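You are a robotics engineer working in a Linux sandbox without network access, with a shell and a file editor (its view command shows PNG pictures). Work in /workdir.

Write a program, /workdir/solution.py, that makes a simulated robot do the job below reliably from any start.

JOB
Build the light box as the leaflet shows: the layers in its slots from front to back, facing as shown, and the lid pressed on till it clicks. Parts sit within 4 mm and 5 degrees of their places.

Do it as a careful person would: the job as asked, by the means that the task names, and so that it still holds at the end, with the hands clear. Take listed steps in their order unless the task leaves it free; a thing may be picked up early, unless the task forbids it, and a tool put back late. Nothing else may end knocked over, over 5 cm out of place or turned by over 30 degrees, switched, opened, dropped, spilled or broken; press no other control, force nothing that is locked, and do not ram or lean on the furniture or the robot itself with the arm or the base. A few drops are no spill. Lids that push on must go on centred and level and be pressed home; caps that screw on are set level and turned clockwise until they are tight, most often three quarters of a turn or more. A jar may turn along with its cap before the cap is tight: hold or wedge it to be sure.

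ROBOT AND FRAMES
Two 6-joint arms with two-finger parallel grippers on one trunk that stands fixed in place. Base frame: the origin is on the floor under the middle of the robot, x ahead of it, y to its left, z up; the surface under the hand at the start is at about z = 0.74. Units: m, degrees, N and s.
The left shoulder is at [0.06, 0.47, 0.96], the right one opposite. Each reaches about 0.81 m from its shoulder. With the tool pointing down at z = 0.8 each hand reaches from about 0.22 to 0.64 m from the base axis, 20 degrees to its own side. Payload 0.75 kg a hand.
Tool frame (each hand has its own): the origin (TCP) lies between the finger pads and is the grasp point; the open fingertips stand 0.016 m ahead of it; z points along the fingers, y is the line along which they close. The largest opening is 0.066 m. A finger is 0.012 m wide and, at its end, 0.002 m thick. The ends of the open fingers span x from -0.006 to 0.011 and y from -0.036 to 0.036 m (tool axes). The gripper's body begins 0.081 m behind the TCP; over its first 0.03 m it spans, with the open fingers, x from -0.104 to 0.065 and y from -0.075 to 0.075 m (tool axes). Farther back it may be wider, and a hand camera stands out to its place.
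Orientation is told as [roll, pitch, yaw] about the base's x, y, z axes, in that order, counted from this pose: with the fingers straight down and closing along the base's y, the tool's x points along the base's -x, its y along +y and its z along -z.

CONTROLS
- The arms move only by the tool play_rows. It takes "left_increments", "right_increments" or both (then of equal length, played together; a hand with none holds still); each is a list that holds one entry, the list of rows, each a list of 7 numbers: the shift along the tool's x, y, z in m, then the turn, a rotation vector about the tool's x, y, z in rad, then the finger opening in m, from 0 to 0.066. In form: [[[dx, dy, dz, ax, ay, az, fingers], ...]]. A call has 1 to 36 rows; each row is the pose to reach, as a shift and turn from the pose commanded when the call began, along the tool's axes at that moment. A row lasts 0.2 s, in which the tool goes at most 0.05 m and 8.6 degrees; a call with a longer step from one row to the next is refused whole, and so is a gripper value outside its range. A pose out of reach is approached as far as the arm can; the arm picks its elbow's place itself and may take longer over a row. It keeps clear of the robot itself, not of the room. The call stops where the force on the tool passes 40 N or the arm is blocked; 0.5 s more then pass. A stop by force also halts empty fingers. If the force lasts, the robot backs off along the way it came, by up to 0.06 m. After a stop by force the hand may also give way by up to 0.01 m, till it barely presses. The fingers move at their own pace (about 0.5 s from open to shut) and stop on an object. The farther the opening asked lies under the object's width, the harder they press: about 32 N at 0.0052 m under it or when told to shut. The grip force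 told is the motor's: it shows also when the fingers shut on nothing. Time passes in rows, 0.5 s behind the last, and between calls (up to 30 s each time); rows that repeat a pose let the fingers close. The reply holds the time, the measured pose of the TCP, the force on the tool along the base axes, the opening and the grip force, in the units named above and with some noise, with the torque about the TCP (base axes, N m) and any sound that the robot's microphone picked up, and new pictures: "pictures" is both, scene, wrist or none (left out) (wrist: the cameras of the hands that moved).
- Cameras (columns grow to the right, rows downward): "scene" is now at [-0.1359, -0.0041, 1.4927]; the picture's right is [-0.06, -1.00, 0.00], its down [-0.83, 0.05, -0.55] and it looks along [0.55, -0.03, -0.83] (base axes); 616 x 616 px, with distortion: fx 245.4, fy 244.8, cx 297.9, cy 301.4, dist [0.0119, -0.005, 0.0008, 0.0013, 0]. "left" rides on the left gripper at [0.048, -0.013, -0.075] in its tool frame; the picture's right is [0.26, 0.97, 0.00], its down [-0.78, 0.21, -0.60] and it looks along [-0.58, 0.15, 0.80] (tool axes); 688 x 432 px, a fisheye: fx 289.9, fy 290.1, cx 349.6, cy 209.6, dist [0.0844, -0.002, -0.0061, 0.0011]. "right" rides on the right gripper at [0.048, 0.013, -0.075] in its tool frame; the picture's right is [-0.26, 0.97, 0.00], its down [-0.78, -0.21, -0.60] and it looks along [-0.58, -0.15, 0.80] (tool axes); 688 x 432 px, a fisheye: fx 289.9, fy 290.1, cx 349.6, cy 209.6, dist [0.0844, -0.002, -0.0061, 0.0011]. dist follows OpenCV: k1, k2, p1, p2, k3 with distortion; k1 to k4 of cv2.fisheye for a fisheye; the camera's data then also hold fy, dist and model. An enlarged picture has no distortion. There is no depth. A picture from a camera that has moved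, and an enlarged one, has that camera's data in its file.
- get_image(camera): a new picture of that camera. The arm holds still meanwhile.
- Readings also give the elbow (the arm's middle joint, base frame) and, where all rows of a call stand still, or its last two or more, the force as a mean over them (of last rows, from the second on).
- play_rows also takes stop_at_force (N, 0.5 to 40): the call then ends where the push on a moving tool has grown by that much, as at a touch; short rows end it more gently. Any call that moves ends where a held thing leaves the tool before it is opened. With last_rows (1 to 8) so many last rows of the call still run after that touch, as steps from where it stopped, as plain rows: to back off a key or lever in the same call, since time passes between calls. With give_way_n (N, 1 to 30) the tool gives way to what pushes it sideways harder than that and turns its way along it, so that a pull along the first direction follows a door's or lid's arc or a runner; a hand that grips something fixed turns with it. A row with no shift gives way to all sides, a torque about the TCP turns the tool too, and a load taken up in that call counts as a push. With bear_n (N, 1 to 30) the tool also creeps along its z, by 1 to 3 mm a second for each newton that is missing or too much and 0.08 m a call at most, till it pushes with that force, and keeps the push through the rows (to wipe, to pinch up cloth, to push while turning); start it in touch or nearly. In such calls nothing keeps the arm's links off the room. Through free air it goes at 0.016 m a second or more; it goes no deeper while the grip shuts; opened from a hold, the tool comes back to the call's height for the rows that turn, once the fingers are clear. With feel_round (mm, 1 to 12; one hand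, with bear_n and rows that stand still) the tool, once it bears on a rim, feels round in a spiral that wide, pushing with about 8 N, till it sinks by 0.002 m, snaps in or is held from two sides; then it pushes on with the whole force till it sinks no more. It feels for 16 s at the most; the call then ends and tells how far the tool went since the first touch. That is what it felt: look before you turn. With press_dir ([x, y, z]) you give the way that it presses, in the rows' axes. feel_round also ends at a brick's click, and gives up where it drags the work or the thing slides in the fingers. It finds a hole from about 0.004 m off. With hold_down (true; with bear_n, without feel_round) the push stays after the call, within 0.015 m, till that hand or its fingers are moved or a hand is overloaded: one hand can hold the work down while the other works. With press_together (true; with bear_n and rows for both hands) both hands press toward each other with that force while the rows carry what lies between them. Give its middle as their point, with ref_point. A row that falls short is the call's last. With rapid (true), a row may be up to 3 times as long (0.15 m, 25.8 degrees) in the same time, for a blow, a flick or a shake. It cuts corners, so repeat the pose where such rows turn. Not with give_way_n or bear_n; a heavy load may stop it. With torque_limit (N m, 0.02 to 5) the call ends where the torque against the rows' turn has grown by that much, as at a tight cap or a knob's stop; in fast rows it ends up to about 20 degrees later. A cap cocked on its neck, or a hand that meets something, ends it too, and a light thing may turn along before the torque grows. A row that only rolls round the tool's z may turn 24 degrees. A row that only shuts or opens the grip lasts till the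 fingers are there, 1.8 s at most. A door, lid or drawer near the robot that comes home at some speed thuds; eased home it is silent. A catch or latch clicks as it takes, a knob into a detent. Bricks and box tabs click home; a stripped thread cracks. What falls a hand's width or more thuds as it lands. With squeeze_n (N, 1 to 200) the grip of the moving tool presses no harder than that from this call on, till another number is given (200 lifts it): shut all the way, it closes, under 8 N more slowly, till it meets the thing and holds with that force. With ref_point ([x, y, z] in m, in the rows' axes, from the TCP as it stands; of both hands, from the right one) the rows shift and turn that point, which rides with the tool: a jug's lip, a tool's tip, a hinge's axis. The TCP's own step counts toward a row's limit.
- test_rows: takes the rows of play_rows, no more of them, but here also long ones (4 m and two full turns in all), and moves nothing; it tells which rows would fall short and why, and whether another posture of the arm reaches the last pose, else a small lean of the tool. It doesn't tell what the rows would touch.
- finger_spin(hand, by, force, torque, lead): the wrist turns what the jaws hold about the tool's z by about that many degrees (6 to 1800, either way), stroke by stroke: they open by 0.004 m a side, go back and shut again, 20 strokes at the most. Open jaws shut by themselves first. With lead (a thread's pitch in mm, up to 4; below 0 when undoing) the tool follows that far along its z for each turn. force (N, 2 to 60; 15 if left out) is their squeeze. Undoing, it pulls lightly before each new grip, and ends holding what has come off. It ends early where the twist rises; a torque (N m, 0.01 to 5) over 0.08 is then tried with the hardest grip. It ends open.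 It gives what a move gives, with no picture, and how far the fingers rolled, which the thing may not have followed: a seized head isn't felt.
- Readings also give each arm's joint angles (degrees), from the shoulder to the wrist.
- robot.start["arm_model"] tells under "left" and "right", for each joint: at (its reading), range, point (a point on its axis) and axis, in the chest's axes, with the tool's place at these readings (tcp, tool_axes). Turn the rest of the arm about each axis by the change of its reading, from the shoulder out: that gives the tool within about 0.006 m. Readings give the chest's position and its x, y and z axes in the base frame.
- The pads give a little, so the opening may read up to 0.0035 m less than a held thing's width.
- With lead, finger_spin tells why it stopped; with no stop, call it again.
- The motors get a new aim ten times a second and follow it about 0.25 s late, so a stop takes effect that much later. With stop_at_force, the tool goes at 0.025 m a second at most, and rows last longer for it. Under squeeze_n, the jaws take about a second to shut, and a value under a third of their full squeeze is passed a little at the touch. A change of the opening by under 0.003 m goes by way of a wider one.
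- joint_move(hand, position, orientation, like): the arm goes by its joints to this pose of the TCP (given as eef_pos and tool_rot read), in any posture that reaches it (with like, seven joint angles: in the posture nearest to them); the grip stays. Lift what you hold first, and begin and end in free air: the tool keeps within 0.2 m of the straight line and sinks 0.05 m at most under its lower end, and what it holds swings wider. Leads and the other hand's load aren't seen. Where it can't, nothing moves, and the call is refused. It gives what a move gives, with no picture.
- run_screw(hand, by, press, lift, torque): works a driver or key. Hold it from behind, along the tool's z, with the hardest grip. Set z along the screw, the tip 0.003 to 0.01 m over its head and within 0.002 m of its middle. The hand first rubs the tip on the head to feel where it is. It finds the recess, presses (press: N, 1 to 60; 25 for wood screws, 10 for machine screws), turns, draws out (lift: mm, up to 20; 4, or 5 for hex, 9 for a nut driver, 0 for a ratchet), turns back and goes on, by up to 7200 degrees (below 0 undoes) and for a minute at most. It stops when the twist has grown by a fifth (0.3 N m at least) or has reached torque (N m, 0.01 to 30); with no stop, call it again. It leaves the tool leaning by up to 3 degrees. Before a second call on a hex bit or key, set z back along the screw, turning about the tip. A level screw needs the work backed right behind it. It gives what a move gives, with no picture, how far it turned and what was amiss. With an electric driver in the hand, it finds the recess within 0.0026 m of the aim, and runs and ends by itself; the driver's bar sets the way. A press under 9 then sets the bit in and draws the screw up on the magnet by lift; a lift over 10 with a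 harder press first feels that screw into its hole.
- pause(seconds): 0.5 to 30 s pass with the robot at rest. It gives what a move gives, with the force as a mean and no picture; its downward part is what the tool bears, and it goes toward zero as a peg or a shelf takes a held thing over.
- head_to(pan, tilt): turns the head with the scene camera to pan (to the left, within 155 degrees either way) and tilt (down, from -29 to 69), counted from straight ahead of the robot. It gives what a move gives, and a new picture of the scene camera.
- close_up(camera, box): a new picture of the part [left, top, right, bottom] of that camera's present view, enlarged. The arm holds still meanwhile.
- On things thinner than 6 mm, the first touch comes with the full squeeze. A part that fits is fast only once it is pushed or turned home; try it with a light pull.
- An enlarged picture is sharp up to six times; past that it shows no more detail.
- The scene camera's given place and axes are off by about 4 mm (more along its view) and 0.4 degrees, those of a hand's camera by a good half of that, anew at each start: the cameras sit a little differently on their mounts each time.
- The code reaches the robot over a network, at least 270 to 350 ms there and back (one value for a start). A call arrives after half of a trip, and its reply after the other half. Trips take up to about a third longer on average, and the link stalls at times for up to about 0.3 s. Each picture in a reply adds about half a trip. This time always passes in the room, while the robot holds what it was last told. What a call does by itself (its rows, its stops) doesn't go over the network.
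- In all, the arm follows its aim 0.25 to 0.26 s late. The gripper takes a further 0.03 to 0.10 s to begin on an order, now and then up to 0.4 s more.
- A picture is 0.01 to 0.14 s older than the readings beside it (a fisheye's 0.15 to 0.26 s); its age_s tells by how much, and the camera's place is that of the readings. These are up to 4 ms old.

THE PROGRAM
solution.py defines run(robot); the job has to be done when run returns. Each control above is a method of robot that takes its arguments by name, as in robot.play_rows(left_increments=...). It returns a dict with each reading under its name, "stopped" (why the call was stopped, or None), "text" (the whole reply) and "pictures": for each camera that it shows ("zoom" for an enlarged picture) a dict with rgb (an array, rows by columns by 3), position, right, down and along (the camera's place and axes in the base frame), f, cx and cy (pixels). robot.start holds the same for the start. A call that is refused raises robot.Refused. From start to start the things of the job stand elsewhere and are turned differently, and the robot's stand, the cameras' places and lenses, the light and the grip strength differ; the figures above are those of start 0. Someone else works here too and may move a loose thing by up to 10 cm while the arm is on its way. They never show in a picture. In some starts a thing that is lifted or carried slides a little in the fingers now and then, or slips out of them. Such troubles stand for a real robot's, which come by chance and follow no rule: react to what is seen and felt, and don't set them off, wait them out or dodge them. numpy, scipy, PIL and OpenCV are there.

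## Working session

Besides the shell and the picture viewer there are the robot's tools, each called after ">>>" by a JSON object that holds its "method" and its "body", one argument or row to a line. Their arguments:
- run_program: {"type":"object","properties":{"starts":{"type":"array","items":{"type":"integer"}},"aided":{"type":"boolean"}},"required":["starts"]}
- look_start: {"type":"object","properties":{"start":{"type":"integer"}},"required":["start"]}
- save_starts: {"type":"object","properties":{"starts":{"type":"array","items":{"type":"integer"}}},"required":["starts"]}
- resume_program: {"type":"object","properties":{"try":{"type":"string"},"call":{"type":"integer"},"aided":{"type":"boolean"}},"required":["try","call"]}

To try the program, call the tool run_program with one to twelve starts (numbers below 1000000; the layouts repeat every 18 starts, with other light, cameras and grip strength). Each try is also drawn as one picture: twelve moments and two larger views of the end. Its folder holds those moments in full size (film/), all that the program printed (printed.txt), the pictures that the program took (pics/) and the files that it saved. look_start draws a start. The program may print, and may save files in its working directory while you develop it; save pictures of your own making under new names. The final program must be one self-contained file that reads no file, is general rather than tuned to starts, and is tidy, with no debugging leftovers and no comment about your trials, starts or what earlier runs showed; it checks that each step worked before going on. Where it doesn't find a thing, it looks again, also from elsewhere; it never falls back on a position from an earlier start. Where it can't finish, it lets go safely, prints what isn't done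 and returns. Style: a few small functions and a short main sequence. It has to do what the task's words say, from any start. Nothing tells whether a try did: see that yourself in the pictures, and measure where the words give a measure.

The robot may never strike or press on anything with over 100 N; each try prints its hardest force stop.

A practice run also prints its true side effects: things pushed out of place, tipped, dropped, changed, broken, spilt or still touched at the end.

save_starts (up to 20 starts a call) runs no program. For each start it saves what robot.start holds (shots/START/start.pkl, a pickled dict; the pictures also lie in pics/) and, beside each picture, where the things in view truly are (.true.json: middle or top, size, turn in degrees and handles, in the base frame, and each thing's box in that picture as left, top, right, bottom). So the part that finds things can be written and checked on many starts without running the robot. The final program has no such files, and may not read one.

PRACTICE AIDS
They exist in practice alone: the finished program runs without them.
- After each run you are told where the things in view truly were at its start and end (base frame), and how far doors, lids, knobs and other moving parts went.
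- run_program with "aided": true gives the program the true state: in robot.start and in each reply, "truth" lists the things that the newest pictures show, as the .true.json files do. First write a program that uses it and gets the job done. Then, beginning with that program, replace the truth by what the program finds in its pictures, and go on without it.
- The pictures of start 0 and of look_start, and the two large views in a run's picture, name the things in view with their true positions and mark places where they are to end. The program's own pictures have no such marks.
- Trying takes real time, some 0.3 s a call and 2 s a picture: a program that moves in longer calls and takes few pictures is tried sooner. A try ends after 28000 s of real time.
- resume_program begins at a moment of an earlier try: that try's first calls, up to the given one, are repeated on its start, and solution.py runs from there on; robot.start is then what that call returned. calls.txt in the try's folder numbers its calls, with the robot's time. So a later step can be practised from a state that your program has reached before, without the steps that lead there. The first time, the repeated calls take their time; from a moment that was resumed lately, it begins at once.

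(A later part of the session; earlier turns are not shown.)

```bash
cd /workdir && sed -n 1,75p runs/024_start189/calls.txt | cut -c1-160; ls runs/024_start189/pics | head -60; cat seg.sh
```

```text
1 2.3 s joint_move
2 4.6 s joint_move
3 6.0 s head_to
4 6.6 s close_up
5 9.3 s close_up
6 9.9 s close_up
7 10.4 s close_up
8 11.8 s close_up
9 16.5 s close_up
10 21.1 s close_up
11 25.7 s close_up
12 27.4 s close_up
13 29.6 s close_up
14 33.4 s play_rows
15 33.8 s close_up
16 38.6 s play_rows
17 39.0 s close_up
18 39.7 s close_up
19 40.2 s close_up
20 40.7 s close_up
21 41.7 s close_up
22 49.4 s play_rows
23 49.7 s close_up
24 50.3 s close_up
25 53.3 s play_rows
26 53.7 s close_up
27 54.3 s close_up
28 55.8 s play_rows
29 57.5 s play_rows
30 59.5 s play_rows
31 61.5 s play_rows
32 64.0 s play_rows
33 65.3 s pause
34 66.7 s pause
35 68.1 s pause
36 69.5 s play_rows
37 70.9 s play_rows
38 72.0 s joint_move
39 77.7 s play_rows
40 78.9 s play_rows
41 79.3 s close_up
42 80.0 s close_up
43 84.3 s play_rows
44 84.7 s close_up
45 90.1 s play_rows
46 90.5 s close_up
47 96.2 s play_rows
48 100.9 s play_rows
49 101.2 s close_up
50 106.3 s play_rows
51 106.7 s close_up
52 108.2 s joint_move
53 112.5 s play_rows
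54 112.8 s close_up
55 146.8 s play_rows
56 147.2 s close_up
57 150.2 s play_rows
58 150.6 s close_up
59 152.2 s play_rows
60 153.8 s play_rows
61 155.3 s play_rows
62 157.3 s play_rows
63 159.3 s play_rows
64 164.6 s play_rows
65 166.7 s play_rows
66 168.4 s play_rows
67 169.6 s play_rows
68 171.1 s play_rows
69 173.2 s play_rows
70 175.4 s play_rows
71 175.8 s close_up
72 176.5 s close_up
73 178.1 s close_up
74 179.2 s close_up
75 185.3 s play_rows
000_left.json
000_left.png
000_right.json
000_right.png
000_scene.json
000_scene.png
003_scene.json
003_scene.png
004_zoom.json
004_zoom.png
005_zoom.json
005_zoom.png
006_zoom.json
006_zoom.png
007_zoom.json
007_zoom.png
008_zoom.json
008_zoom.png
010_zoom.json
010_zoom.png
011_zoom.json
011_zoom.png
013_zoom.json
013_zoom.png
014_zoom.json
014_zoom.png
016_zoom.json
016_zoom.png
019_zoom.json
019_zoom.png
022_zoom.json
022_zoom.png
023_zoom.json
023_zoom.png
024_zoom.json
024_zoom.png
025_zoom.json
025_zoom.png
026_zoom.json
026_zoom.png
029_zoom.json
029_zoom.png
030_zoom.json
030_zoom.png
032_zoom.json
032_zoom.png
033_zoom.json
033_zoom.png
052_zoom.json
052_zoom.png
053_zoom.json
053_zoom.png
056_zoom.json
056_zoom.png
059_zoom.json
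059_zoom.png
063_zoom.json
063_zoom.png
066_zoom.json
066_zoom.png
#!/bin/bash
# seg.sh run from to
awk -v a=$2 -v b=$3 '/^\[[0-9]+\]/{n=substr($1,2)+0} n>=a&&n<=b&&NF' runs/$1/printed.txt | grep -v "None \['stops so far" | sed -E 's/ +/ /g' | cut -c1-${4:-170}
```

```bash
cd /workdir && sed -n 1,330p solution.py
```

```text
"""Builds the sunset light box.

The lid is set aside and the frame is drawn to the front of the board, where both arms reach it.
The layers are slid into their slots in the leaflet's order, then the lid is pressed on.
Things are located by fitting their edges in the pictures; the same fit corrects the hands' poses.

Lengths are in mm and angles in degrees. A thing's own axes, seen from its front: x to the right,
y to the back, z up from its foot.
"""
import contextlib
import copy
import functools
import itertools

import cv2
import numpy as np
from scipy.ndimage import gaussian_filter1d, maximum_filter1d
from scipy.optimize import linear_sum_assignment
from scipy.spatial.transform import Rotation

# The leaflet's layers from front to back: colour, middle of the tab, lower rim of the window.
LAYERS = {
    "clear pane": ((126, 116, 76), -45, 13),
    "black layer": ((33, 31, 31), 15, 65),
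    "blue layer": ((39, 51, 97), -15, 45),
    "purple layer": ((76, 49, 104), 45, 55),
    "pink layer": ((142, 69, 92), -45, 65),
    "orange layer": ((157, 87, 35), 15, None),
    "yellow layer": ((153, 124, 43), -15, None),
    "white diffuser": ((148, 146, 140), 45, None),
    "green lamp panel": ((38, 75, 45), -45, None),
}
BRASS = (115, 88, 25)
SLOT_PITCH, FRAME_FLOOR, FRAME_TOP = 10.4, 15.5, 120
LAYER_HEIGHT, LID_TOP, LID_SEAT = 119, 31, 113
RACKS = {-215: (-100, -50, 0, 50, 100), 215: (-75, -25, 25, 75)}
BOARD_THICKNESS, RACK_TOP = 8, 14
TOP_BAR = np.linspace((-50, 0, 97), (50, 0, 97), 15)
PADS = (3, 0, 8)


class Trouble(Exception):
    """A step did not work."""


# ---------------------------------------------------------------- poses

def pose(R, p):
    T = np.eye(4)
    T[:3, :3], T[:3, 3] = R, p
    return T


def shift(x=0, y=0, z=0):
    return pose(np.eye(3), (x, y, z))


def turn(axes, angles):
    return pose(Rotation.from_euler(axes, angles, degrees=True).as_matrix(), 0)


def twist(v):
    return pose(Rotation.from_rotvec(v[3:], degrees=True).as_matrix(), v[:3])


def inv(T):
    return pose(T[:3, :3].T, -T[:3, :3].T @ T[:3, 3])


def gap(A, B):
    """Shift and rotation vector from pose A to pose B, in A's axes."""
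    D = inv(A) @ B
    return np.r_[D[:3, 3], Rotation.from_matrix(D[:3, :3]).as_rotvec(degrees=True)]


def apply(T, points):
    return np.asarray(points) @ T[:3, :3].T + T[:3, 3]


def between(A, B, step, angle=4.5):
    """Evenly spaced poses that lead from A to B."""
    v = gap(A, B)
    count = int(max(np.linalg.norm(v[:3]) / step, np.linalg.norm(v[3:]) / angle)) + 1
    return [A @ twist(v * (k + 1) / count) for k in range(count)]


def grasp(x, y, z, yaw, tilt):
    """Tool pose with the pads' ends at a point, leaning by tilt in the upright plane of yaw."""
    return shift(x, y, z) @ turn("ZY", (yaw, 180 - tilt)) @ inv(shift(*PADS))


def raised(tool, height):
    """A tool pose moved upward in the plane between its fingers."""
    up = np.array([0, 0, 1]) - tool[2, 1] * tool[:3, 1]
    return shift(*(height * up / (np.linalg.norm(up) + 1e-6))) @ tool


class Body:
    """Something with a pose T, which may ride on another body."""

    def __init__(self, parent=None, offset=np.eye(4)):
        self.parent, self.offset = parent, offset

    @property
    def T(self):
        return self.offset if self.parent is None else self.parent.T @ self.offset

    @T.setter
    def T(self, T):
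        self.offset = twist(gap(np.eye(4) if self.parent is None else self.parent.T, T))

    def attach(self, parent):
        T = self.T
        self.parent = parent
        self.T = T


# ---------------------------------------------------------------- shapes

NOWHERE = shift(z=-1000)


class Thing(Body):
    """A union of boxes (x0, x1, y0, y1, z0, z1), with sample points along its outer edges."""

    def __init__(self, name, boxes, colour=None):
        super().__init__()
        self.name, self.colour, self.quality, self.swing = name, colour, 1.0, 0
        self.lost, self.fallen, self.trail = False, False, []
        self.reshape(boxes)
        rows = []
        for low, size in zip(self.low, self.high - self.low):
            for axis, a, b in itertools.product(np.flatnonzero(size > 5), (0, 1), (0, 1)):
                along, u, v = np.roll(np.eye(3), -axis, 0)
                count = int(1.7 * size[axis] ** 0.5) - 2
                rows += [(low + size * (along * (k + 0.7) / (count + 0.4) + u * a + v * b),
                          along, u * (2 * a - 1), v * (2 * b - 1)) for k in range(count)]
        p, _, u, v = np.swapaxes(rows, 0, 1)
        buried = [self.contains(p + 0.3 * side) for side in (u + v, u - v, v - u)]
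        self.edges = self.outline = np.array(rows)[~np.any(buried, 0)]

    def reshape(self, boxes):
        boxes = np.reshape(boxes, (-1, 3, 2))
        self.low, self.high = boxes.min(2), boxes.max(2)

    def contains(self, points, margin=0):
        points = points[:, None]
        return ((points > self.low - margin) & (points < self.high + margin)).all(2).any(1)

    def cover(self, points, eye):
        """For each point, the share of its way to the eye that lies behind this thing."""
        back = inv(self.T)
        points = apply(back, points)[:, None]
        ray = apply(back, eye) - points + 1e-6
        a, b = (self.low - points) / ray, (self.high - points) / ray
        near, far = np.minimum(a, b).max(2), np.maximum(a, b).min(2)
        return np.where((near < far) & (far > 0) & (far < 1), far, 0).max(1)

    def lose(self, how):
        self.lost = True
        raise Trouble(f"the {self.name} {how}")


def frame_boxes():
    boxes = [(-89.8, 89.8, -59.5, 59.5, 0, 13.5), (-70, 70, 48.3, 51.5, 13.5, 119.6),
             (-70, 70, -51.5, -47, 107.6, 119.6), (-70, 70, -51.5, -47, 13.5, 22)]
    for s in (-1, 1):
        boxes += [(70 * s, 72.7 * s, -51.5, 51.5, 13.5, 114), (72.7 * s, 79.6 * s, -51.5, 51.5, 13.5, 119.6),
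                  (60 * s, 70 * s, -51.5, -47, 22, 107.6)]
        for y in (np.arange(8) - 3.5) * SLOT_PITCH:
            boxes += [(64 * s, 70 * s, y - 3.7, y + 3.7, 13.5, 113), (64 * s, 70 * s, y - 0.5, y + 0.5, 118, 120)]
    return boxes


def layer_boxes(tab, sill, clear):
    """A card with its tab; of the clear pane, only the border on its front face shows."""
    front, back, side, top = (-1.8, -1.4, 57, 91.5) if clear else (-0.8, 0.8, 58, 92)
    if sill is None:
        parts = [(-69, 69, 0, 102)]
    else:
        parts = [(-69, 69, 0, sill), (-69, -side, sill, top), (side, 69, sill, top), (-69, 69, top, 102)]
    return [(x0, x1, front, back, z0, z1) for x0, x1, z0, z1 in parts + [(tab - 12, tab + 12, 102, LAYER_HEIGHT)]]


def lid_boxes():
    return [(-85.8, 85.8, -57.7, 57.7, 0, LID_TOP)]


def board_boxes():
    boxes = [(-310, 310, -149.6, 149.6, -BOARD_THICKNESS, 0)]
    for x, grooves in RACKS.items():
        cuts = [grooves[0] - 18.8] + [y + side for y in grooves for side in (-2.2, 2.2)] + [grooves[-1] + 18.8]
        boxes += [(x - 75, x + 75, y0, y1, 0, RACK_TOP) for y0, y1 in zip(cuts[::2], cuts[1::2])]
    return boxes


def hand_boxes(opening):
    boxes = [(-25, 30, -75, 75, -120, -81), (-120, -25, -25, 25, -150, -81), (30, 65, -30, 30, -110, -81),
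             (-30, 30, -30, 30, -200, -120)]
    for s in (-1, 1):
        y = s * opening / 2
        boxes += [(-5, 12, y, y + 8 * s, 0, 17), (-9, 16, y, y + 16 * s, -20, 0),
                  (-14, 20, y, y + 30 * s, -40, -20), (-18, 22, y, y + 42 * s, -81, -40)]
    return boxes


@functools.lru_cache
def hand_points(opening):
    return Thing("hand", hand_boxes(opening)).edges[:, 0]


def crowding(things, tool, opening, margin):
    """How many points of a hand in this pose would come within a margin of the things."""
    return sum(thing.contains(apply(inv(thing.T) @ tool, hand_points(opening)), margin).sum() for thing in things)


def finger_outline(hand, opening, eye):
    """The two straight edges of each finger that the hand's camera at eye sees against the room."""
    fingers, rows = Thing("fingers", hand_boxes(opening), (30, 30, 30)), []
    lines = [((15.1, 12.9, -15), (8.7, 0.2, 16), (1, 0, 1)), ((0.5, -0.8, 16), (-12.3, 0.5, -35), (-1, -1, 0))]
    for side, line in itertools.product((-1, 1), lines):
        a, b, out = np.multiply(line, (1, side, 1))
        for p in np.linspace(a, b, 34)[2:-2] + (0, side * opening / 2, 0):
            rows.append((p, (b - a) / np.linalg.norm(b - a), out + eye - p, out + p - eye))
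    fingers.parent, fingers.edges = hand, np.array(rows)
    return fingers


def knob_outline(lid):
    knob, rows = Thing("knob", [(-8, 8, -8, 8, LID_TOP, 49)], BRASS), []
    for angle, (z, up) in itertools.product(np.radians(range(0, 360, 6)), ((38.3, -1), (49.2, 1))):
        x, y = np.cos(angle), np.sin(angle)
        rows.append(((12.3 * x, 12.3 * y, z), (-y, x, 0), (x, y, 0), (0, 0, up)))
    knob.parent, knob.edges = lid, np.array(rows)
    return knob


def window_outline(frame):
    window = Thing("window", frame_boxes())
    x, y, z = window.edges[:, 0].T
    window.parent, window.edges = frame, window.edges[(abs(x) < 61) & (y < -46) & (z > 20) & (z < 110)]
    return window


class Layer(Thing):
    """A card; swing is the angle by which it would turn if it hung loosely by its tab."""

    def __init__(self, name):
        colour, self.tab, sill = LAYERS[name]
        clear = name == "clear pane"
        super().__init__(name, layer_boxes(self.tab, sill, clear), colour)
        if sill and not clear:
            self.edges = self.edges[np.abs(self.edges[:, 0, 2] - sill) > 0.1]
        self.outline, self.tab_outline = self.edges, self.edges[self.edges[:, 0, 2] > 103]
        self.seat = shift(0, (list(LAYERS).index(name) - 4) * SLOT_PITCH, FRAME_FLOOR)
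        self.swing = np.degrees(np.arctan2(self.tab, 58))


# ---------------------------------------------------------------- vision

class Camera(Body):
    def __init__(self, robot, name, parent=None):
        super().__init__(parent)
        self.robot, self.name, self.lens = robot, name, robot.start["pictures"][name]
        self.gain = np.ones(3, np.float32)
        self.read(robot.start)

    def read(self, reply):
        picture = reply["pictures"][self.name]
        axes = np.transpose([picture["right"], picture["down"], picture["along"]])
        self.T = pose(Rotation.from_matrix(axes).as_matrix(), np.multiply(picture["position"], 1000))

    def zoom(self, point, radius):
        """An enlarged picture of a ball about a point."""
        x, y, depth = apply(inv(self.T), point)
        size = np.array(self.lens["rgb"].shape[1::-1])
        half = np.clip(self.lens["f"] * radius / depth, size.min() / 12, size.min() / 2)
        middle = np.array([x, y]) * self.lens["f"] / depth + (self.lens["cx"], self.lens["cy"])
        middle = np.clip(middle, half, size - half)
        box = np.r_[middle - half, middle + half].astype(int).tolist()
        return View(self.robot.close_up(camera=self.name, box=box)["pictures"]["zoom"], self)

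    def wide(self):
        return self.zoom(apply(self.T, (0, 0, 1)), 1)


class View(Body):
    """An enlarged (undistorted) picture, posed like the camera that took it."""

    def __init__(self, picture, camera):
        super().__init__(camera)
        self.f, self.centre = picture["f"], np.array([picture["cx"], picture["cy"]])
        self.rgb, self.foreground = cv2.GaussianBlur(np.float32(picture["rgb"]) * camera.gain, (0, 0), 0.7), []

    def freeze(self, hand):
        """Keeps the picture's pose, and that of the hand which took it, when the hand moves on."""
        self.foreground = [copy.copy(hand)]
        for body in [self] + self.foreground:
            body.attach(None)
        return self

    def project(self, points):
        q = apply(inv(self.T), points)
        return self.centre + self.f * q[..., :2] / np.maximum(q[..., 2:], 1)

    def shows(self, points):
        uv = self.project(points)
        return ((uv > 4) & (uv < np.array(self.rgb.shape[1::-1]) - 5)).all(-1)

    def sample(self, uv):
        grid = np.float32(uv).reshape(len(uv), -1, 2)
        colours = cv2.remap(self.rgb, grid, None, cv2.INTER_LINEAR, borderMode=cv2.BORDER_REPLICATE)
        return colours.reshape(*uv.shape[:-1], 3)


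def unlike(rgb, colour):
    """Distance between colours that makes little of brightness."""
    d = np.log(np.add(rgb, 12.0) / np.add(colour, 12.0))
    return np.linalg.norm(d - 0.85 * d.mean(-1, keepdims=True), axis=-1)


def balance(view, layers, scene):
    """Takes the colour cast out of a picture, and out of its camera's later ones, by the layers' colours."""
    casts = []
    for layer in layers:
        p = apply(layer.T, TOP_BAR)
        covers = [other.cover(p, view.T[:3, 3]) for other in scene if other is not layer]
        cast = np.log(np.add(layer.colour, 12) / (view.sample(view.project(p)) + 12))
        casts += list((cast - cast.mean(1, keepdims=True))[view.shows(p) & ~np.any(covers, 0)])
    if len(casts) > 20:
```

```bash
cd /workdir && sed -n 330,760p solution.py
```

```text
    if len(casts) > 20:
        gain = np.float32(np.exp(np.clip(np.median(casts, 0), -0.25, 0.25)))
        view.rgb, view.parent.gain = view.rgb * gain, view.parent.gain * gain


def seen_edges(thing, view, scene):
    """The thing's edge points in view, with their outward normals in the picture."""
    T, eye = thing.T, view.T[:3, 3]
    p, along, u, v = np.swapaxes(thing.edges @ T[:3, :3].T, 0, 1)
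    p = p + T[:3, 3]
    ray = (eye - p) / np.linalg.norm(eye - p, axis=1, keepdims=True)
    a, b = (ray * u).sum(1) > 0, (ray * v).sum(1) > 0
    keep = (a | b if thing.colour is None else a ^ b) & (np.abs((ray * along).sum(1)) < 0.97) & view.shows(p)
    for other in scene + view.foreground:
        lifted = p + 0.5 * (u + v) + (0, 0, other is not thing)
        keep[keep] = other.cover(lifted[keep], eye) == 0
    p, along, out = p[keep], along[keep], (u + v)[keep]
    normal = (view.project(p + 0.1 * along) - view.project(p))[:, ::-1] * (1, -1)
    inward = ((view.project(p + 0.1 * out) - view.project(p)) * normal).sum(1) < 0
    return p, normal * (np.where(inward, -1, 1) / np.linalg.norm(normal, axis=1))[:, None]


def edge_profiles(view, uv, normal, reach, colour):
    """Places and strengths of the picture's edges along each normal."""
    steps = np.arange(-reach - 3, reach + 4)
    line = uv[:, None] + normal[:, None] * steps[:, None]
    band = np.mean([view.sample(line + normal[:, None, ::-1] * (k, -k)) for k in (-3, -1.5, 0, 1.5, 3)], 0)
    slope = np.linalg.norm(band[:, 3:-1] - band[:, 1:-3], axis=2)
    before, here, after = slope[:, :-2], slope[:, 1:-1], slope[:, 2:]
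    contrast = (here / (np.linalg.norm(band[:, 3:-3], axis=2) + 40) / 0.05) ** 2
    strength = contrast / (1 + contrast) * ((here > before) & (here >= after))
    if colour is not None:
        d = unlike(band, colour)
        inside, outside = d[:, :-6], d[:, 6:]
        strength *= np.where(inside < outside + 0.1, 1, 0.1) * np.exp(-np.maximum(inside - 0.3, 0) ** 2 / 0.15)
    place = steps[3:-3] + np.clip(0.5 * (after - before) / np.maximum(2 * here - before - after, 1e-6), -0.5, 0.5)
    return place, strength


def best_match(J, place, strength, blur):
    """The unit-variance x for which the pixel shifts J x put most points on edges; and how well each sits."""
    random = np.random.default_rng(0)
    reach, some = place.shape[1] // 2, random.permutation(len(J))[:500]
    table = gaussian_filter1d(maximum_filter1d(strength[some], int(blur) | 1, 1), 0.7 * blur, 1)
    x = 1.2 * random.normal(size=(4000, 6))
    cells = np.clip(x @ J[some].T + reach + 0.5, 0, 2 * reach).astype(int)
    votes = table[np.arange(len(some)), cells].sum(1)
    x = np.vstack([np.zeros(6), x[np.argsort(-votes)[:min(reach, 30)]]])
    top = np.argsort(-strength, 1)[:, :min(3 + reach // 6, 10)]
    place, strength = np.take_along_axis(place, top, 1), np.take_along_axis(strength, top, 1)
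    for rows, widths in ((some, np.geomspace(blur, 1.5, 14)), (slice(None), (1.5, 1.2, 1, 1, 1))):
        for width in widths:
            miss = np.float32(place[rows] - (x @ J[rows].T)[..., None])
            match = strength[rows] * np.exp(miss ** 2 * np.float32(-0.5 / width ** 2))
            miss, match = np.take_along_axis(miss, match.argmax(2)[..., None], 2)[..., 0], match.max(2)
            trust = 0.3 * match / width ** 2
            H = (J[rows].T * trust[:, None]) @ J[rows] + np.eye(6)
            x = x + np.linalg.solve(H, ((trust * miss) @ J[rows] - x)[..., None])[..., 0]
        best = np.argmax(match.sum(1) - 0.5 * (x ** 2).sum(1))
        x, match = x[[best]], match[best]
    return x[0], match


def fit(things, views, scene, about, spread):
    """The common motion that lays the things' edges on the pictures', and the share that then matches.

    spread is the expected error of their pose: three shifts and three turns in the axes of about.
    """
    seen = [(t, v, *seen_edges(t, v, scene)) for t in things for v in views]
    seen = [entry for entry in seen if len(entry[2])]
    if sum(len(entry[2]) for entry in seen) < 10:
        return np.eye(4), 0.0
    nudges = [about @ twist(d / 100) @ inv(about) for d in np.diag(spread)]
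    J = 100 * np.vstack([np.stack([((v.project(apply(N, p)) - v.project(p)) * normal).sum(1) for N in nudges], 1)
                         for _, v, p, normal in seen])
    size = np.percentile(np.linalg.norm(J, axis=1), 65)
    reach = int(np.clip(3.5 * size, 6, 90))
    profiles = [edge_profiles(v, v.project(p), normal, reach, t.colour) for t, v, p, normal in seen]
    x, match = best_match(J, *map(np.vstack, zip(*profiles)), max(2.0, 0.3 * size))
    return about @ twist(x * spread) @ inv(about), float(match.mean())


def track(thing, views, scene, spread, about=np.eye(4)):
    """Corrects the pose of a thing, with what rides on it, from pictures; about is in the thing's axes."""
    group = [thing] + [other for other in scene if other.parent is thing]
    for scale in (1, 0.4):
        motion, quality = fit(group, views, scene, thing.T @ about, np.multiply(spread, scale))
        thing.T = motion @ thing.T
    return quality


def choose(thing, guesses, views, scene, spread, about=np.eye(4)):
    """Tracks a thing from several guesses and leaves it where it is in sight and fits best."""
    results = []
    for thing.T in guesses:
        quality = track(thing, views, scene, spread, about)
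        seen, in_all = (sum(len(seen_edges(thing, view, others)[0]) for view in views) for others in (scene, [thing]))
        results.append((quality * min(1, 2 * seen / (in_all + 1)), thing.T))
    quality, thing.T = max(results, key=lambda result: result[0])
    return quality


def orient(carrier, view, things, scene, about, spread):
    """Corrects the pose of what carries a camera from the known things in its picture."""
    for scale in (1, 0.3):
        motion, quality = fit(things, [view], scene, about, np.multiply(spread, scale))
        carrier.T = inv(motion) @ carrier.T
    return quality


def edge_maps(view, count):
    """The strength of the picture's edges whose normals point in each of so many directions, 15 degrees apart."""
    dx, dy = (cv2.Sobel(view.rgb, cv2.CV_32F, *order) / 4 for order in ((1, 0), (0, 1)))
    slope = np.sqrt((dx ** 2 + dy ** 2).sum(2)) / (np.linalg.norm(view.rgb, axis=2) + 40)
    angle = 0.5 * np.arctan2(2 * (dx * dy).sum(2), (dx ** 2 - dy ** 2).sum(2))
    return [slope ** 2 / (slope ** 2 + 0.07 ** 2) * np.cos(angle - k * np.pi / 12) ** 24 for k in range(count)]


def widen(maps, view, T, width):
    """Edge maps with the edges smeared to a width, measured at the distance of pose T."""
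    pixels = width * view.f / np.linalg.norm(gap(view.T, T)[:3])
    disc = cv2.getStructuringElement(cv2.MORPH_ELLIPSE, (int(pixels) | 1,) * 2)
    return np.array([cv2.GaussianBlur(cv2.dilate(cv2.blur(m, (3, 3)), disc), (0, 0), pixels / 2) for m in maps])


def search(thing, view, scene, poses, offsets, spread):
    """Tries a thing in all poses at all offsets and leaves it where it fits the picture best."""
    maps = widen(edge_maps(view, 12), view, poses[0], 6)
    maps -= 0.7 * maps.mean(0)
    guesses = []
    for thing.T in poses:
        p, normal = seen_edges(thing, view, [thing])
        if len(p):
            p, normal = p[::len(p) // 150 + 1], normal[::len(p) // 150 + 1]
            direction = np.round(np.arctan2(normal[:, 1], normal[:, 0]) * 12 / np.pi).astype(int) % 12
            uv = np.clip(view.project(p + offsets[:, None]) + 0.5, 0, np.array(maps.shape[:0:-1]) - 1).astype(int)
            votes = maps[direction, uv[..., 1], uv[..., 0]].mean(1)
            guesses.append((votes.max(), shift(*offsets[votes.argmax()]) @ thing.T))
    guesses = [T for _, T in sorted(guesses, key=lambda guess: -guess[0])[:8]]
    return choose(thing, guesses or poses[:1], [view], scene, spread)


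def grid(T, half_x, half_y, step=6):
    """Offsets that cover a rectangle in the xy plane of a pose."""
    cells = itertools.product(np.arange(-half_x, half_x + 1, step), np.arange(-half_y, half_y + 1, step), [0])
    return np.array(list(cells)) @ T[:3, :3].T


class Traces:
    """The edges in a picture that no known thing explains and that may be the rim of a missing thing."""

    def __init__(self, thing, view, scene):
        self.view, self.edges = view, np.float32(np.random.default_rng(0).permutation(thing.edges)[:90])
        v, u = np.mgrid[1:view.rgb.shape[0] + 3:3, 1:view.rgb.shape[1] + 3:3]
        far = apply(view.T, 1500 * np.c_[(np.c_[u.ravel(), v.ravel()] - view.centre) / view.f, np.ones(u.size)])
        cover = np.max([other.cover(far, view.T[:3, 3]) for other in scene + view.foreground], 0)
        self.depth = 1500 * (1 - cover.reshape(u.shape))
        self.depth[[0, -2, -1]] = self.depth[:, [0, -2, -1]] = -np.inf
        new = np.ones(view.rgb.shape[:2], np.float32)
        for p, normal in (seen_edges(other, view, scene) for other in scene):
            for uv, along in zip(view.project(p) + 0.5, normal[:, ::-1] * (6, -6)):
                cv2.line(new, np.int32(uv - along).tolist(), np.int32(uv + along).tolist(), 0, 3)
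        self.maps = np.array(edge_maps(view, 24)) * new
        if thing.colour is not None:
            d = unlike(view.rgb, thing.colour)
            for strength, angle in zip(self.maps, np.radians(range(0, 360, 15))):
                step = np.round([3 * np.sin(angle), 3 * np.cos(angle)]).astype(int)
                inside, outside = np.roll(d, step, (0, 1)), np.roll(d, -step, (0, 1))
                strength *= (inside < outside + 0.1) * np.exp(-np.maximum(inside - 0.12, 0) ** 2 / 0.02)

    def support(self, maps, R, t):
        """For many poses of the thing, how much of its rim lies on the traces (given as widened maps)."""
        view, (p, _, u, v), back = self.view, np.swapaxes(self.edges, 0, 1), inv(self.view.T)
        R, t = np.float32(back[:3, :3] @ R), np.float32(apply(back, t))
        eye, size = -(t[:, None] @ R)[:, 0], np.ptp(p, axis=0)
        facing = np.minimum(1, 2 * np.abs(eye) @ (size.min() / size) / np.linalg.norm(eye, axis=1))
        sense = np.float32(eye @ v.T > (p * v).sum(1)) - (eye @ u.T > (p * u).sum(1))
        (x, y, z), (dx, dy, dz) = np.swapaxes(R @ p.T + t[..., None], 0, 1), np.swapaxes(R @ np.cross(u, v).T, 0, 1)
        z = np.maximum(z, 1)
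        nx, ny = sense * (dy - y * dz / z), sense * (x * dz / z - dx)
        direction = np.round(np.arctan2(ny, nx) * 12 / np.pi).astype(int) % 24
        column, row = (np.clip(centre + view.f * a / z + 0.5, 0, end - 1).astype(int)
                       for centre, a, end in zip(view.centre, (x, y), maps.shape[:0:-1]))
        in_sight = z < self.depth[row // 3, column // 3] + 5
        return facing * ((maps[direction, row, column] - 0.05) * np.hypot(nx, ny) * in_sight).mean(1)


def rate(traces, maps, guess, middle, x):
    """The support for a thing whose middle is shifted and turned from a guess by each row of x."""
    R = guess[:3, :3] @ Rotation.from_rotvec(x[:, 3:], degrees=True).as_matrix()
    return sum(trace.support(m, R, apply(guess, x[:, :3]) - R @ middle) for trace, m in zip(traces, maps))


def climb(x, rating, width, count, limit):
    """Lets the best distinct rows of x take random steps uphill; gives them with their ratings."""
    random = np.random.default_rng(0)
    x = x[np.argsort(-rating(x))]
    x = x[np.sort(np.unique(x // (2 * width), axis=0, return_index=True)[1])[:count]]
    votes = rating(x)
    for _ in range(40):
        moved = np.clip(x + random.normal(size=x.shape) * random.uniform(0, 0.8 * width, (len(x), 1)), -limit, limit)
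        new = rating(moved)
        x[new > votes], votes = moved[new > votes], np.maximum(new, votes)
    return x, votes


def hunt(thing, views, scene, guess, spread, likely):
    """Finds a thing in one of some likely poses, or lets a swarm of poses about a guess climb onto its traces."""
    middle, guesses, results = thing.edges[:, 0].mean(0), list(likely), []
    thing.T = NOWHERE
    traces = [Traces(thing, view, scene) for view in views]
    x = np.clip(np.random.default_rng(1).normal(size=(60000, 6)), -3, 3) * spread
    for width, count in ((16, 5000), (10, 2000), (6, 600), (4, 200)):
        maps = [widen(trace.maps, trace.view, guess, width) for trace in traces]
        rating = functools.partial(rate, traces, maps, guess, middle)
        x, votes = climb(x, rating, width, count, 3 * spread)
    for _ in range(10):
        best = x[votes.argmax()]
        guesses.append(guess @ twist(best) @ shift(*-middle))
        votes[np.abs(x - best).max(1) < 8] = -1
    for thing.T in guesses:
        quality = track(thing, views, scene, (3, 3, 3, 3, 3, 3), shift(*middle))
        results.append((quality ** 3 * rating(gap(guess, thing.T @ shift(*middle))[None])[0], quality, thing.T))
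    _, quality, thing.T = max(results, key=lambda result: result[0])
    return quality


# ---------------------------------------------------------------- arms

class Listener:
    """The robot, with a note of whether any of its replies told of a click."""

    def __init__(self, robot):
        self.robot, self.start, self.Refused, self.clicked = robot, robot.start, robot.Refused, False

    def __getattr__(self, control):
        def call(**arguments):
            reply = getattr(self.robot, control)(**arguments)
            self.clicked |= any(sound in reply["text"].partition("heard")[2] for sound in ("snap", "click"))
            return reply
        return call


class Arm:
    """One arm. Poses are true ones: the readings corrected by what the hand's camera last saw."""

    FRICTION = np.array([0.25, 0.65, 0.45, 0.15, 0.1, 0.3])
    LIMITS = np.array([(-160, 160), (-60, 75), (0, 135), (-150, 150), (22, 118), (-165, 165)])
    STRETCHED = 22

    def __init__(self, robot, name):
        self.robot, self.name, self.side = robot, name, -1 if name == "left" else 1
        model = robot.start["arm_model"][name]
        chest = pose(np.transpose(robot.start["chest axes"]), robot.start["chest position"])
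        points = 1000 * apply(chest, [model["point"][k] for k in (1, 3, 5)] + [model["tcp"]])
        self.shoulder, self.links = points[0], np.linalg.norm(np.diff(points, axis=0), axis=1)
        self.reading, self.hand = Body(), Thing("hand", hand_boxes(66))
        self.hand.parent, self.opening, self.held = self.reading, 66, None
        self.sag, self.way, self.aim, self.aim_known = np.zeros(6), np.zeros(6), None, False
        self.offset_at_rest, self.grip, self.taken, self.unloaded = np.eye(4), None, None, None
        self.read(robot.start)
        self.camera = Camera(robot, name, self.hand)

    def read(self, reply):
        self.reply, self.width = reply, 1000 * reply[self.name + "_gripper_width"]
        position = np.multiply(reply[self.name + "_eef_pos"], 1000)
        self.reading.T = shift(*position) @ turn("xyz", reply[self.name + "_tool_rot"]) @ turn("y", 180)
        self.hand.reshape(hand_boxes(self.width))

    def forward(self, q):
        upper, fore, tool = (shift(z=length) for length in self.links)
        return shift(*self.shoulder) @ turn("ZY", q[:2]) @ upper @ turn("y", q[2]) @ fore @ turn("ZYZ", q[3:]) @ tool

    def joints(self, T):
        upper, fore, tool = self.links
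        w = apply(T, (0, 0, -tool)) - self.shoulder
        elbow = np.arccos(np.clip((w @ w - upper ** 2 - fore ** 2) / (2 * upper * fore), -1, 0.99))
        lift = np.arctan2(np.hypot(*w[:2]), w[2]) - np.arctan2(fore * np.sin(elbow), upper + fore * np.cos(elbow))
        q = np.degrees([np.arctan2(w[1], w[0]), lift, elbow])
        wrist = inv(turn("ZY", (q[0], q[1] + q[2]))) @ T
        return np.r_[q, Rotation.from_matrix(wrist[:3, :3]).as_euler("ZYZ", degrees=True)]

    def strain(self, T):
        """0 for a tool pose in easy reach, 1 at the limit, more beyond it."""
        stretch = np.linalg.norm(apply(T, (0, 0, -self.links[2])) - self.shoulder)
        if stretch > 600:
            return (stretch - 530) / 60
        q = self.joints(T)
        spare = np.minimum(q - self.LIMITS[:, 0], self.LIMITS[:, 1] - q).min()
        return max(0, (stretch - 530) / 60, 1 - spare / 12)

    def jump(self, T):
        """Goes to a pose in free air by the joints, after which the commanded pose is known."""
        angles = Rotation.from_matrix((T @ turn("y", 180))[:3, :3]).as_euler("xyz", degrees=True)
        self.read(self.robot.joint_move(hand=self.name, position=(T[:3, 3] / 1000).tolist(),
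                                        orientation=angles.tolist(), like=self.reply[self.name + "_joint angles"]))
        self.aim, self.aim_known = T, True
        self.sag = self.joints(T) - self.joints(self.reading.T) - self.way * self.FRICTION

    def play(self, aims, **options):
        """Sends commanded poses as rows."""
        aims = [T for A, B in zip([self.aim] + aims, aims) for T in between(A, B, 45, 8)]
        for first in range(0, len(aims), 36):
            steps = [gap(self.aim, T) for T in aims[first:first + 36]]
            rows = [np.r_[v[:3] / 1000, np.radians(v[3:]), self.opening / 1000].tolist() for v in steps]
            lead = inv(self.reading.T) @ self.aim
            self.read(self.robot.play_rows(**{self.name + "_increments": [rows]}, **options))
            self.aim = self.aim @ twist(steps[-1])
            if self.reply["stopped"] or options:
                self.aim, self.aim_known = self.reading.T @ lead, False
            if self.reply["stopped"] and not options:
                raise Trouble(f"the {self.name} arm was stopped: {self.reply['stopped']}")

    def follow(self, path, free=True):
        """Runs through joint angles, commanding each joint ahead by its sag and friction."""
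        start = last = self.joints(self.reading.T)
        aims = []
        for q in path:
            self.way = np.clip(self.way + (q - last) / 0.15, -1, 1)
            aims.append(self.forward(q + self.sag + self.way * self.FRICTION))
            last = q
        self.play(aims)
        now = self.joints(self.reading.T)
        lead = last + self.way * self.FRICTION - now
        self.way = np.where(np.abs(now - start) > 0.4, self.way, np.clip(lead / self.FRICTION, -1, 1))
        trust = 0.7 if free and last[2] > self.STRETCHED else 0.2
        self.sag += trust * np.clip(lead - self.way * self.FRICTION, -1.5, 1.5)

    def move(self, *goals, step=25, free=True):
        """Takes the tool along straight lines."""
        path = [T for A, B in zip((self.hand.T,) + goals, goals) for T in between(A, B, step)]
        self.follow([self.joints(T @ inv(self.hand.offset)) for T in path], free)

    def swing(self, goal):
        """Takes the tool to a pose by turning all joints evenly."""
        a, b = self.joints(self.reading.T), self.joints(goal @ inv(self.hand.offset))
        self.follow(np.linspace(a, b, int(np.abs((b - a) / (3, 3, 4, 6, 6, 6)).max()) + 2)[1:])

    def carry(self, *goals, **how):
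        """Takes the held thing to poses."""
        self.held.trail = [self.held.T]
        self.move(*(T @ inv(self.held.offset) for T in goals), **how)
        if not self.holds():
            self.held.lose("slipped out of the fingers")

    def holds(self):
        """Whether there is anything between the shut fingers."""
        widths = [self.width]
        while len(widths) < 4 and np.mean(widths) < 0.35:
            self.read(self.robot.pause(seconds=0.5))
            widths.append(self.width)
        return np.mean(widths) > 0.23

    def settle(self, body, goal, points, tolerance, tries=8):
        """Nudges the hand or what it holds till its points lie within tolerance of their goal."""
        for attempt in range(tries + 1):
            error = np.abs(apply(inv(goal) @ body.T, points) - points).max(0)
            if (error < tolerance).all() or attempt == tries:
                return (error < tolerance).all()
            self.move(goal @ inv(body.T) @ self.hand.T, step=3)

    def fingers(self, opening):
        self.opening = opening
        self.play([self.aim] * 2)


# ---------------------------------------------------------------- the bench and what is on it

STANDING = (4, 4, 0.7, 0.25, 0.25, 2.5)
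UNMOVED = (0.8, 0.8, 0.5, 0.2, 0.2, 0.5)
IN_GROOVE = (3, 1, 0.5, 2, 0.2, 0.6)
IN_FINGERS = (5, 5, 5, 2, 2.5, 2)
SLIDES = list(itertools.product((0, -6, 6), repeat=2)) + [(0, -13), (0, 13)]
SWINGS = [(0, angle) for angle in range(-77, 78, 7)] + list(itertools.product((-13, 13), (0, -10, 10)))
FOUND = 0.42


class Bench:
    """The robot and all that it knows about the things in front of it."""

    def __init__(self, robot):
        self.robot, self.head = robot, Camera(robot, "scene")
        self.arms = [Arm(robot, "left"), Arm(robot, "right")]
        self.cameras = [self.head] + [arm.camera for arm in self.arms]
        self.board, self.frame = Thing("board", board_boxes()), Thing("frame", frame_boxes())
        self.lid, self.layers = Thing("lid", lid_boxes()), [Layer(name) for name in LAYERS]
        self.knob, self.frame.T, self.lid.T = knob_outline(self.lid), NOWHERE, NOWHERE
        self.things = [self.board, self.frame, self.lid, self.knob] + self.layers
        self.scene = self.things + [arm.hand for arm in self.arms]

    def spare(self, arm):
        return self.arms[arm is self.arms[0]]

    def sight(self, arm, doubt=1.0, view=None):
        """Finds where a hand truly is from what its camera sees."""
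        view, before = view or arm.camera.wide(), arm.hand.offset
        fixed = [thing for thing in self.things if all(thing is not other.held for other in self.arms)]
        results = []
        for arm.hand.offset, scale in ((before, doubt), (before, 1.5), (np.eye(4), 1.5), (np.eye(4), 0.8)):
            spread = scale * np.array([5, 5, 5, 2, 2, 2])
            results.append((orient(arm.hand, view, fixed, self.scene, arm.hand.T, spread), arm.hand.offset))
            if results[-1][0] > FOUND + 0.05:
                break
        quality, arm.hand.offset = max(results, key=lambda result: result[0])
        if quality < FOUND - 0.1:
            arm.hand.offset = before
            raise Trouble(f"the {arm.name} hand's camera does not show what was expected")
        return view

    def standing(self, T):
        """The nearest pose in which a thing stands level on the board or on the table."""
        x, y, *_, yaw = gap(self.board.T, T)
        return self.board.T @ shift(x, y, 0 if abs(x) < 350 else -BOARD_THICKNESS) @ turn("z", yaw)

    def locate(self, thing, view=None):
        """Finds the frame or the lid standing where it was, or near there."""
        thing.T = before = self.standing(thing.T)
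        middle = apply(before, (0, 0, 50))
        view = view or self.head.zoom(middle, 170)
        still, moved = [(track(thing, [view], self.scene, spread), thing.T) for spread in (UNMOVED, STANDING)]
        quality, thing.T = moved if moved[0] > still[0] + 0.05 else still
        if quality < 0.88 * thing.quality or np.abs(gap(before, thing.T)).max() > 4:
            tracked = quality, thing.T
            search(thing, self.head.zoom(middle, 250), self.scene,
                   [before @ turn("z", yaw) for yaw in range(-32, 33, 4)], grid(before, 115, 115, 5), STANDING)
            searched = track(thing, [self.head.zoom(apply(thing.T, (0, 0, 50)), 170)], self.scene, STANDING), thing.T
            quality, thing.T = max(tracked, searched, key=lambda result: result[0])
        if quality < FOUND:
            thing.T = before
            thing.lose("is not where it was")
        thing.quality, thing.lost = quality, False
```

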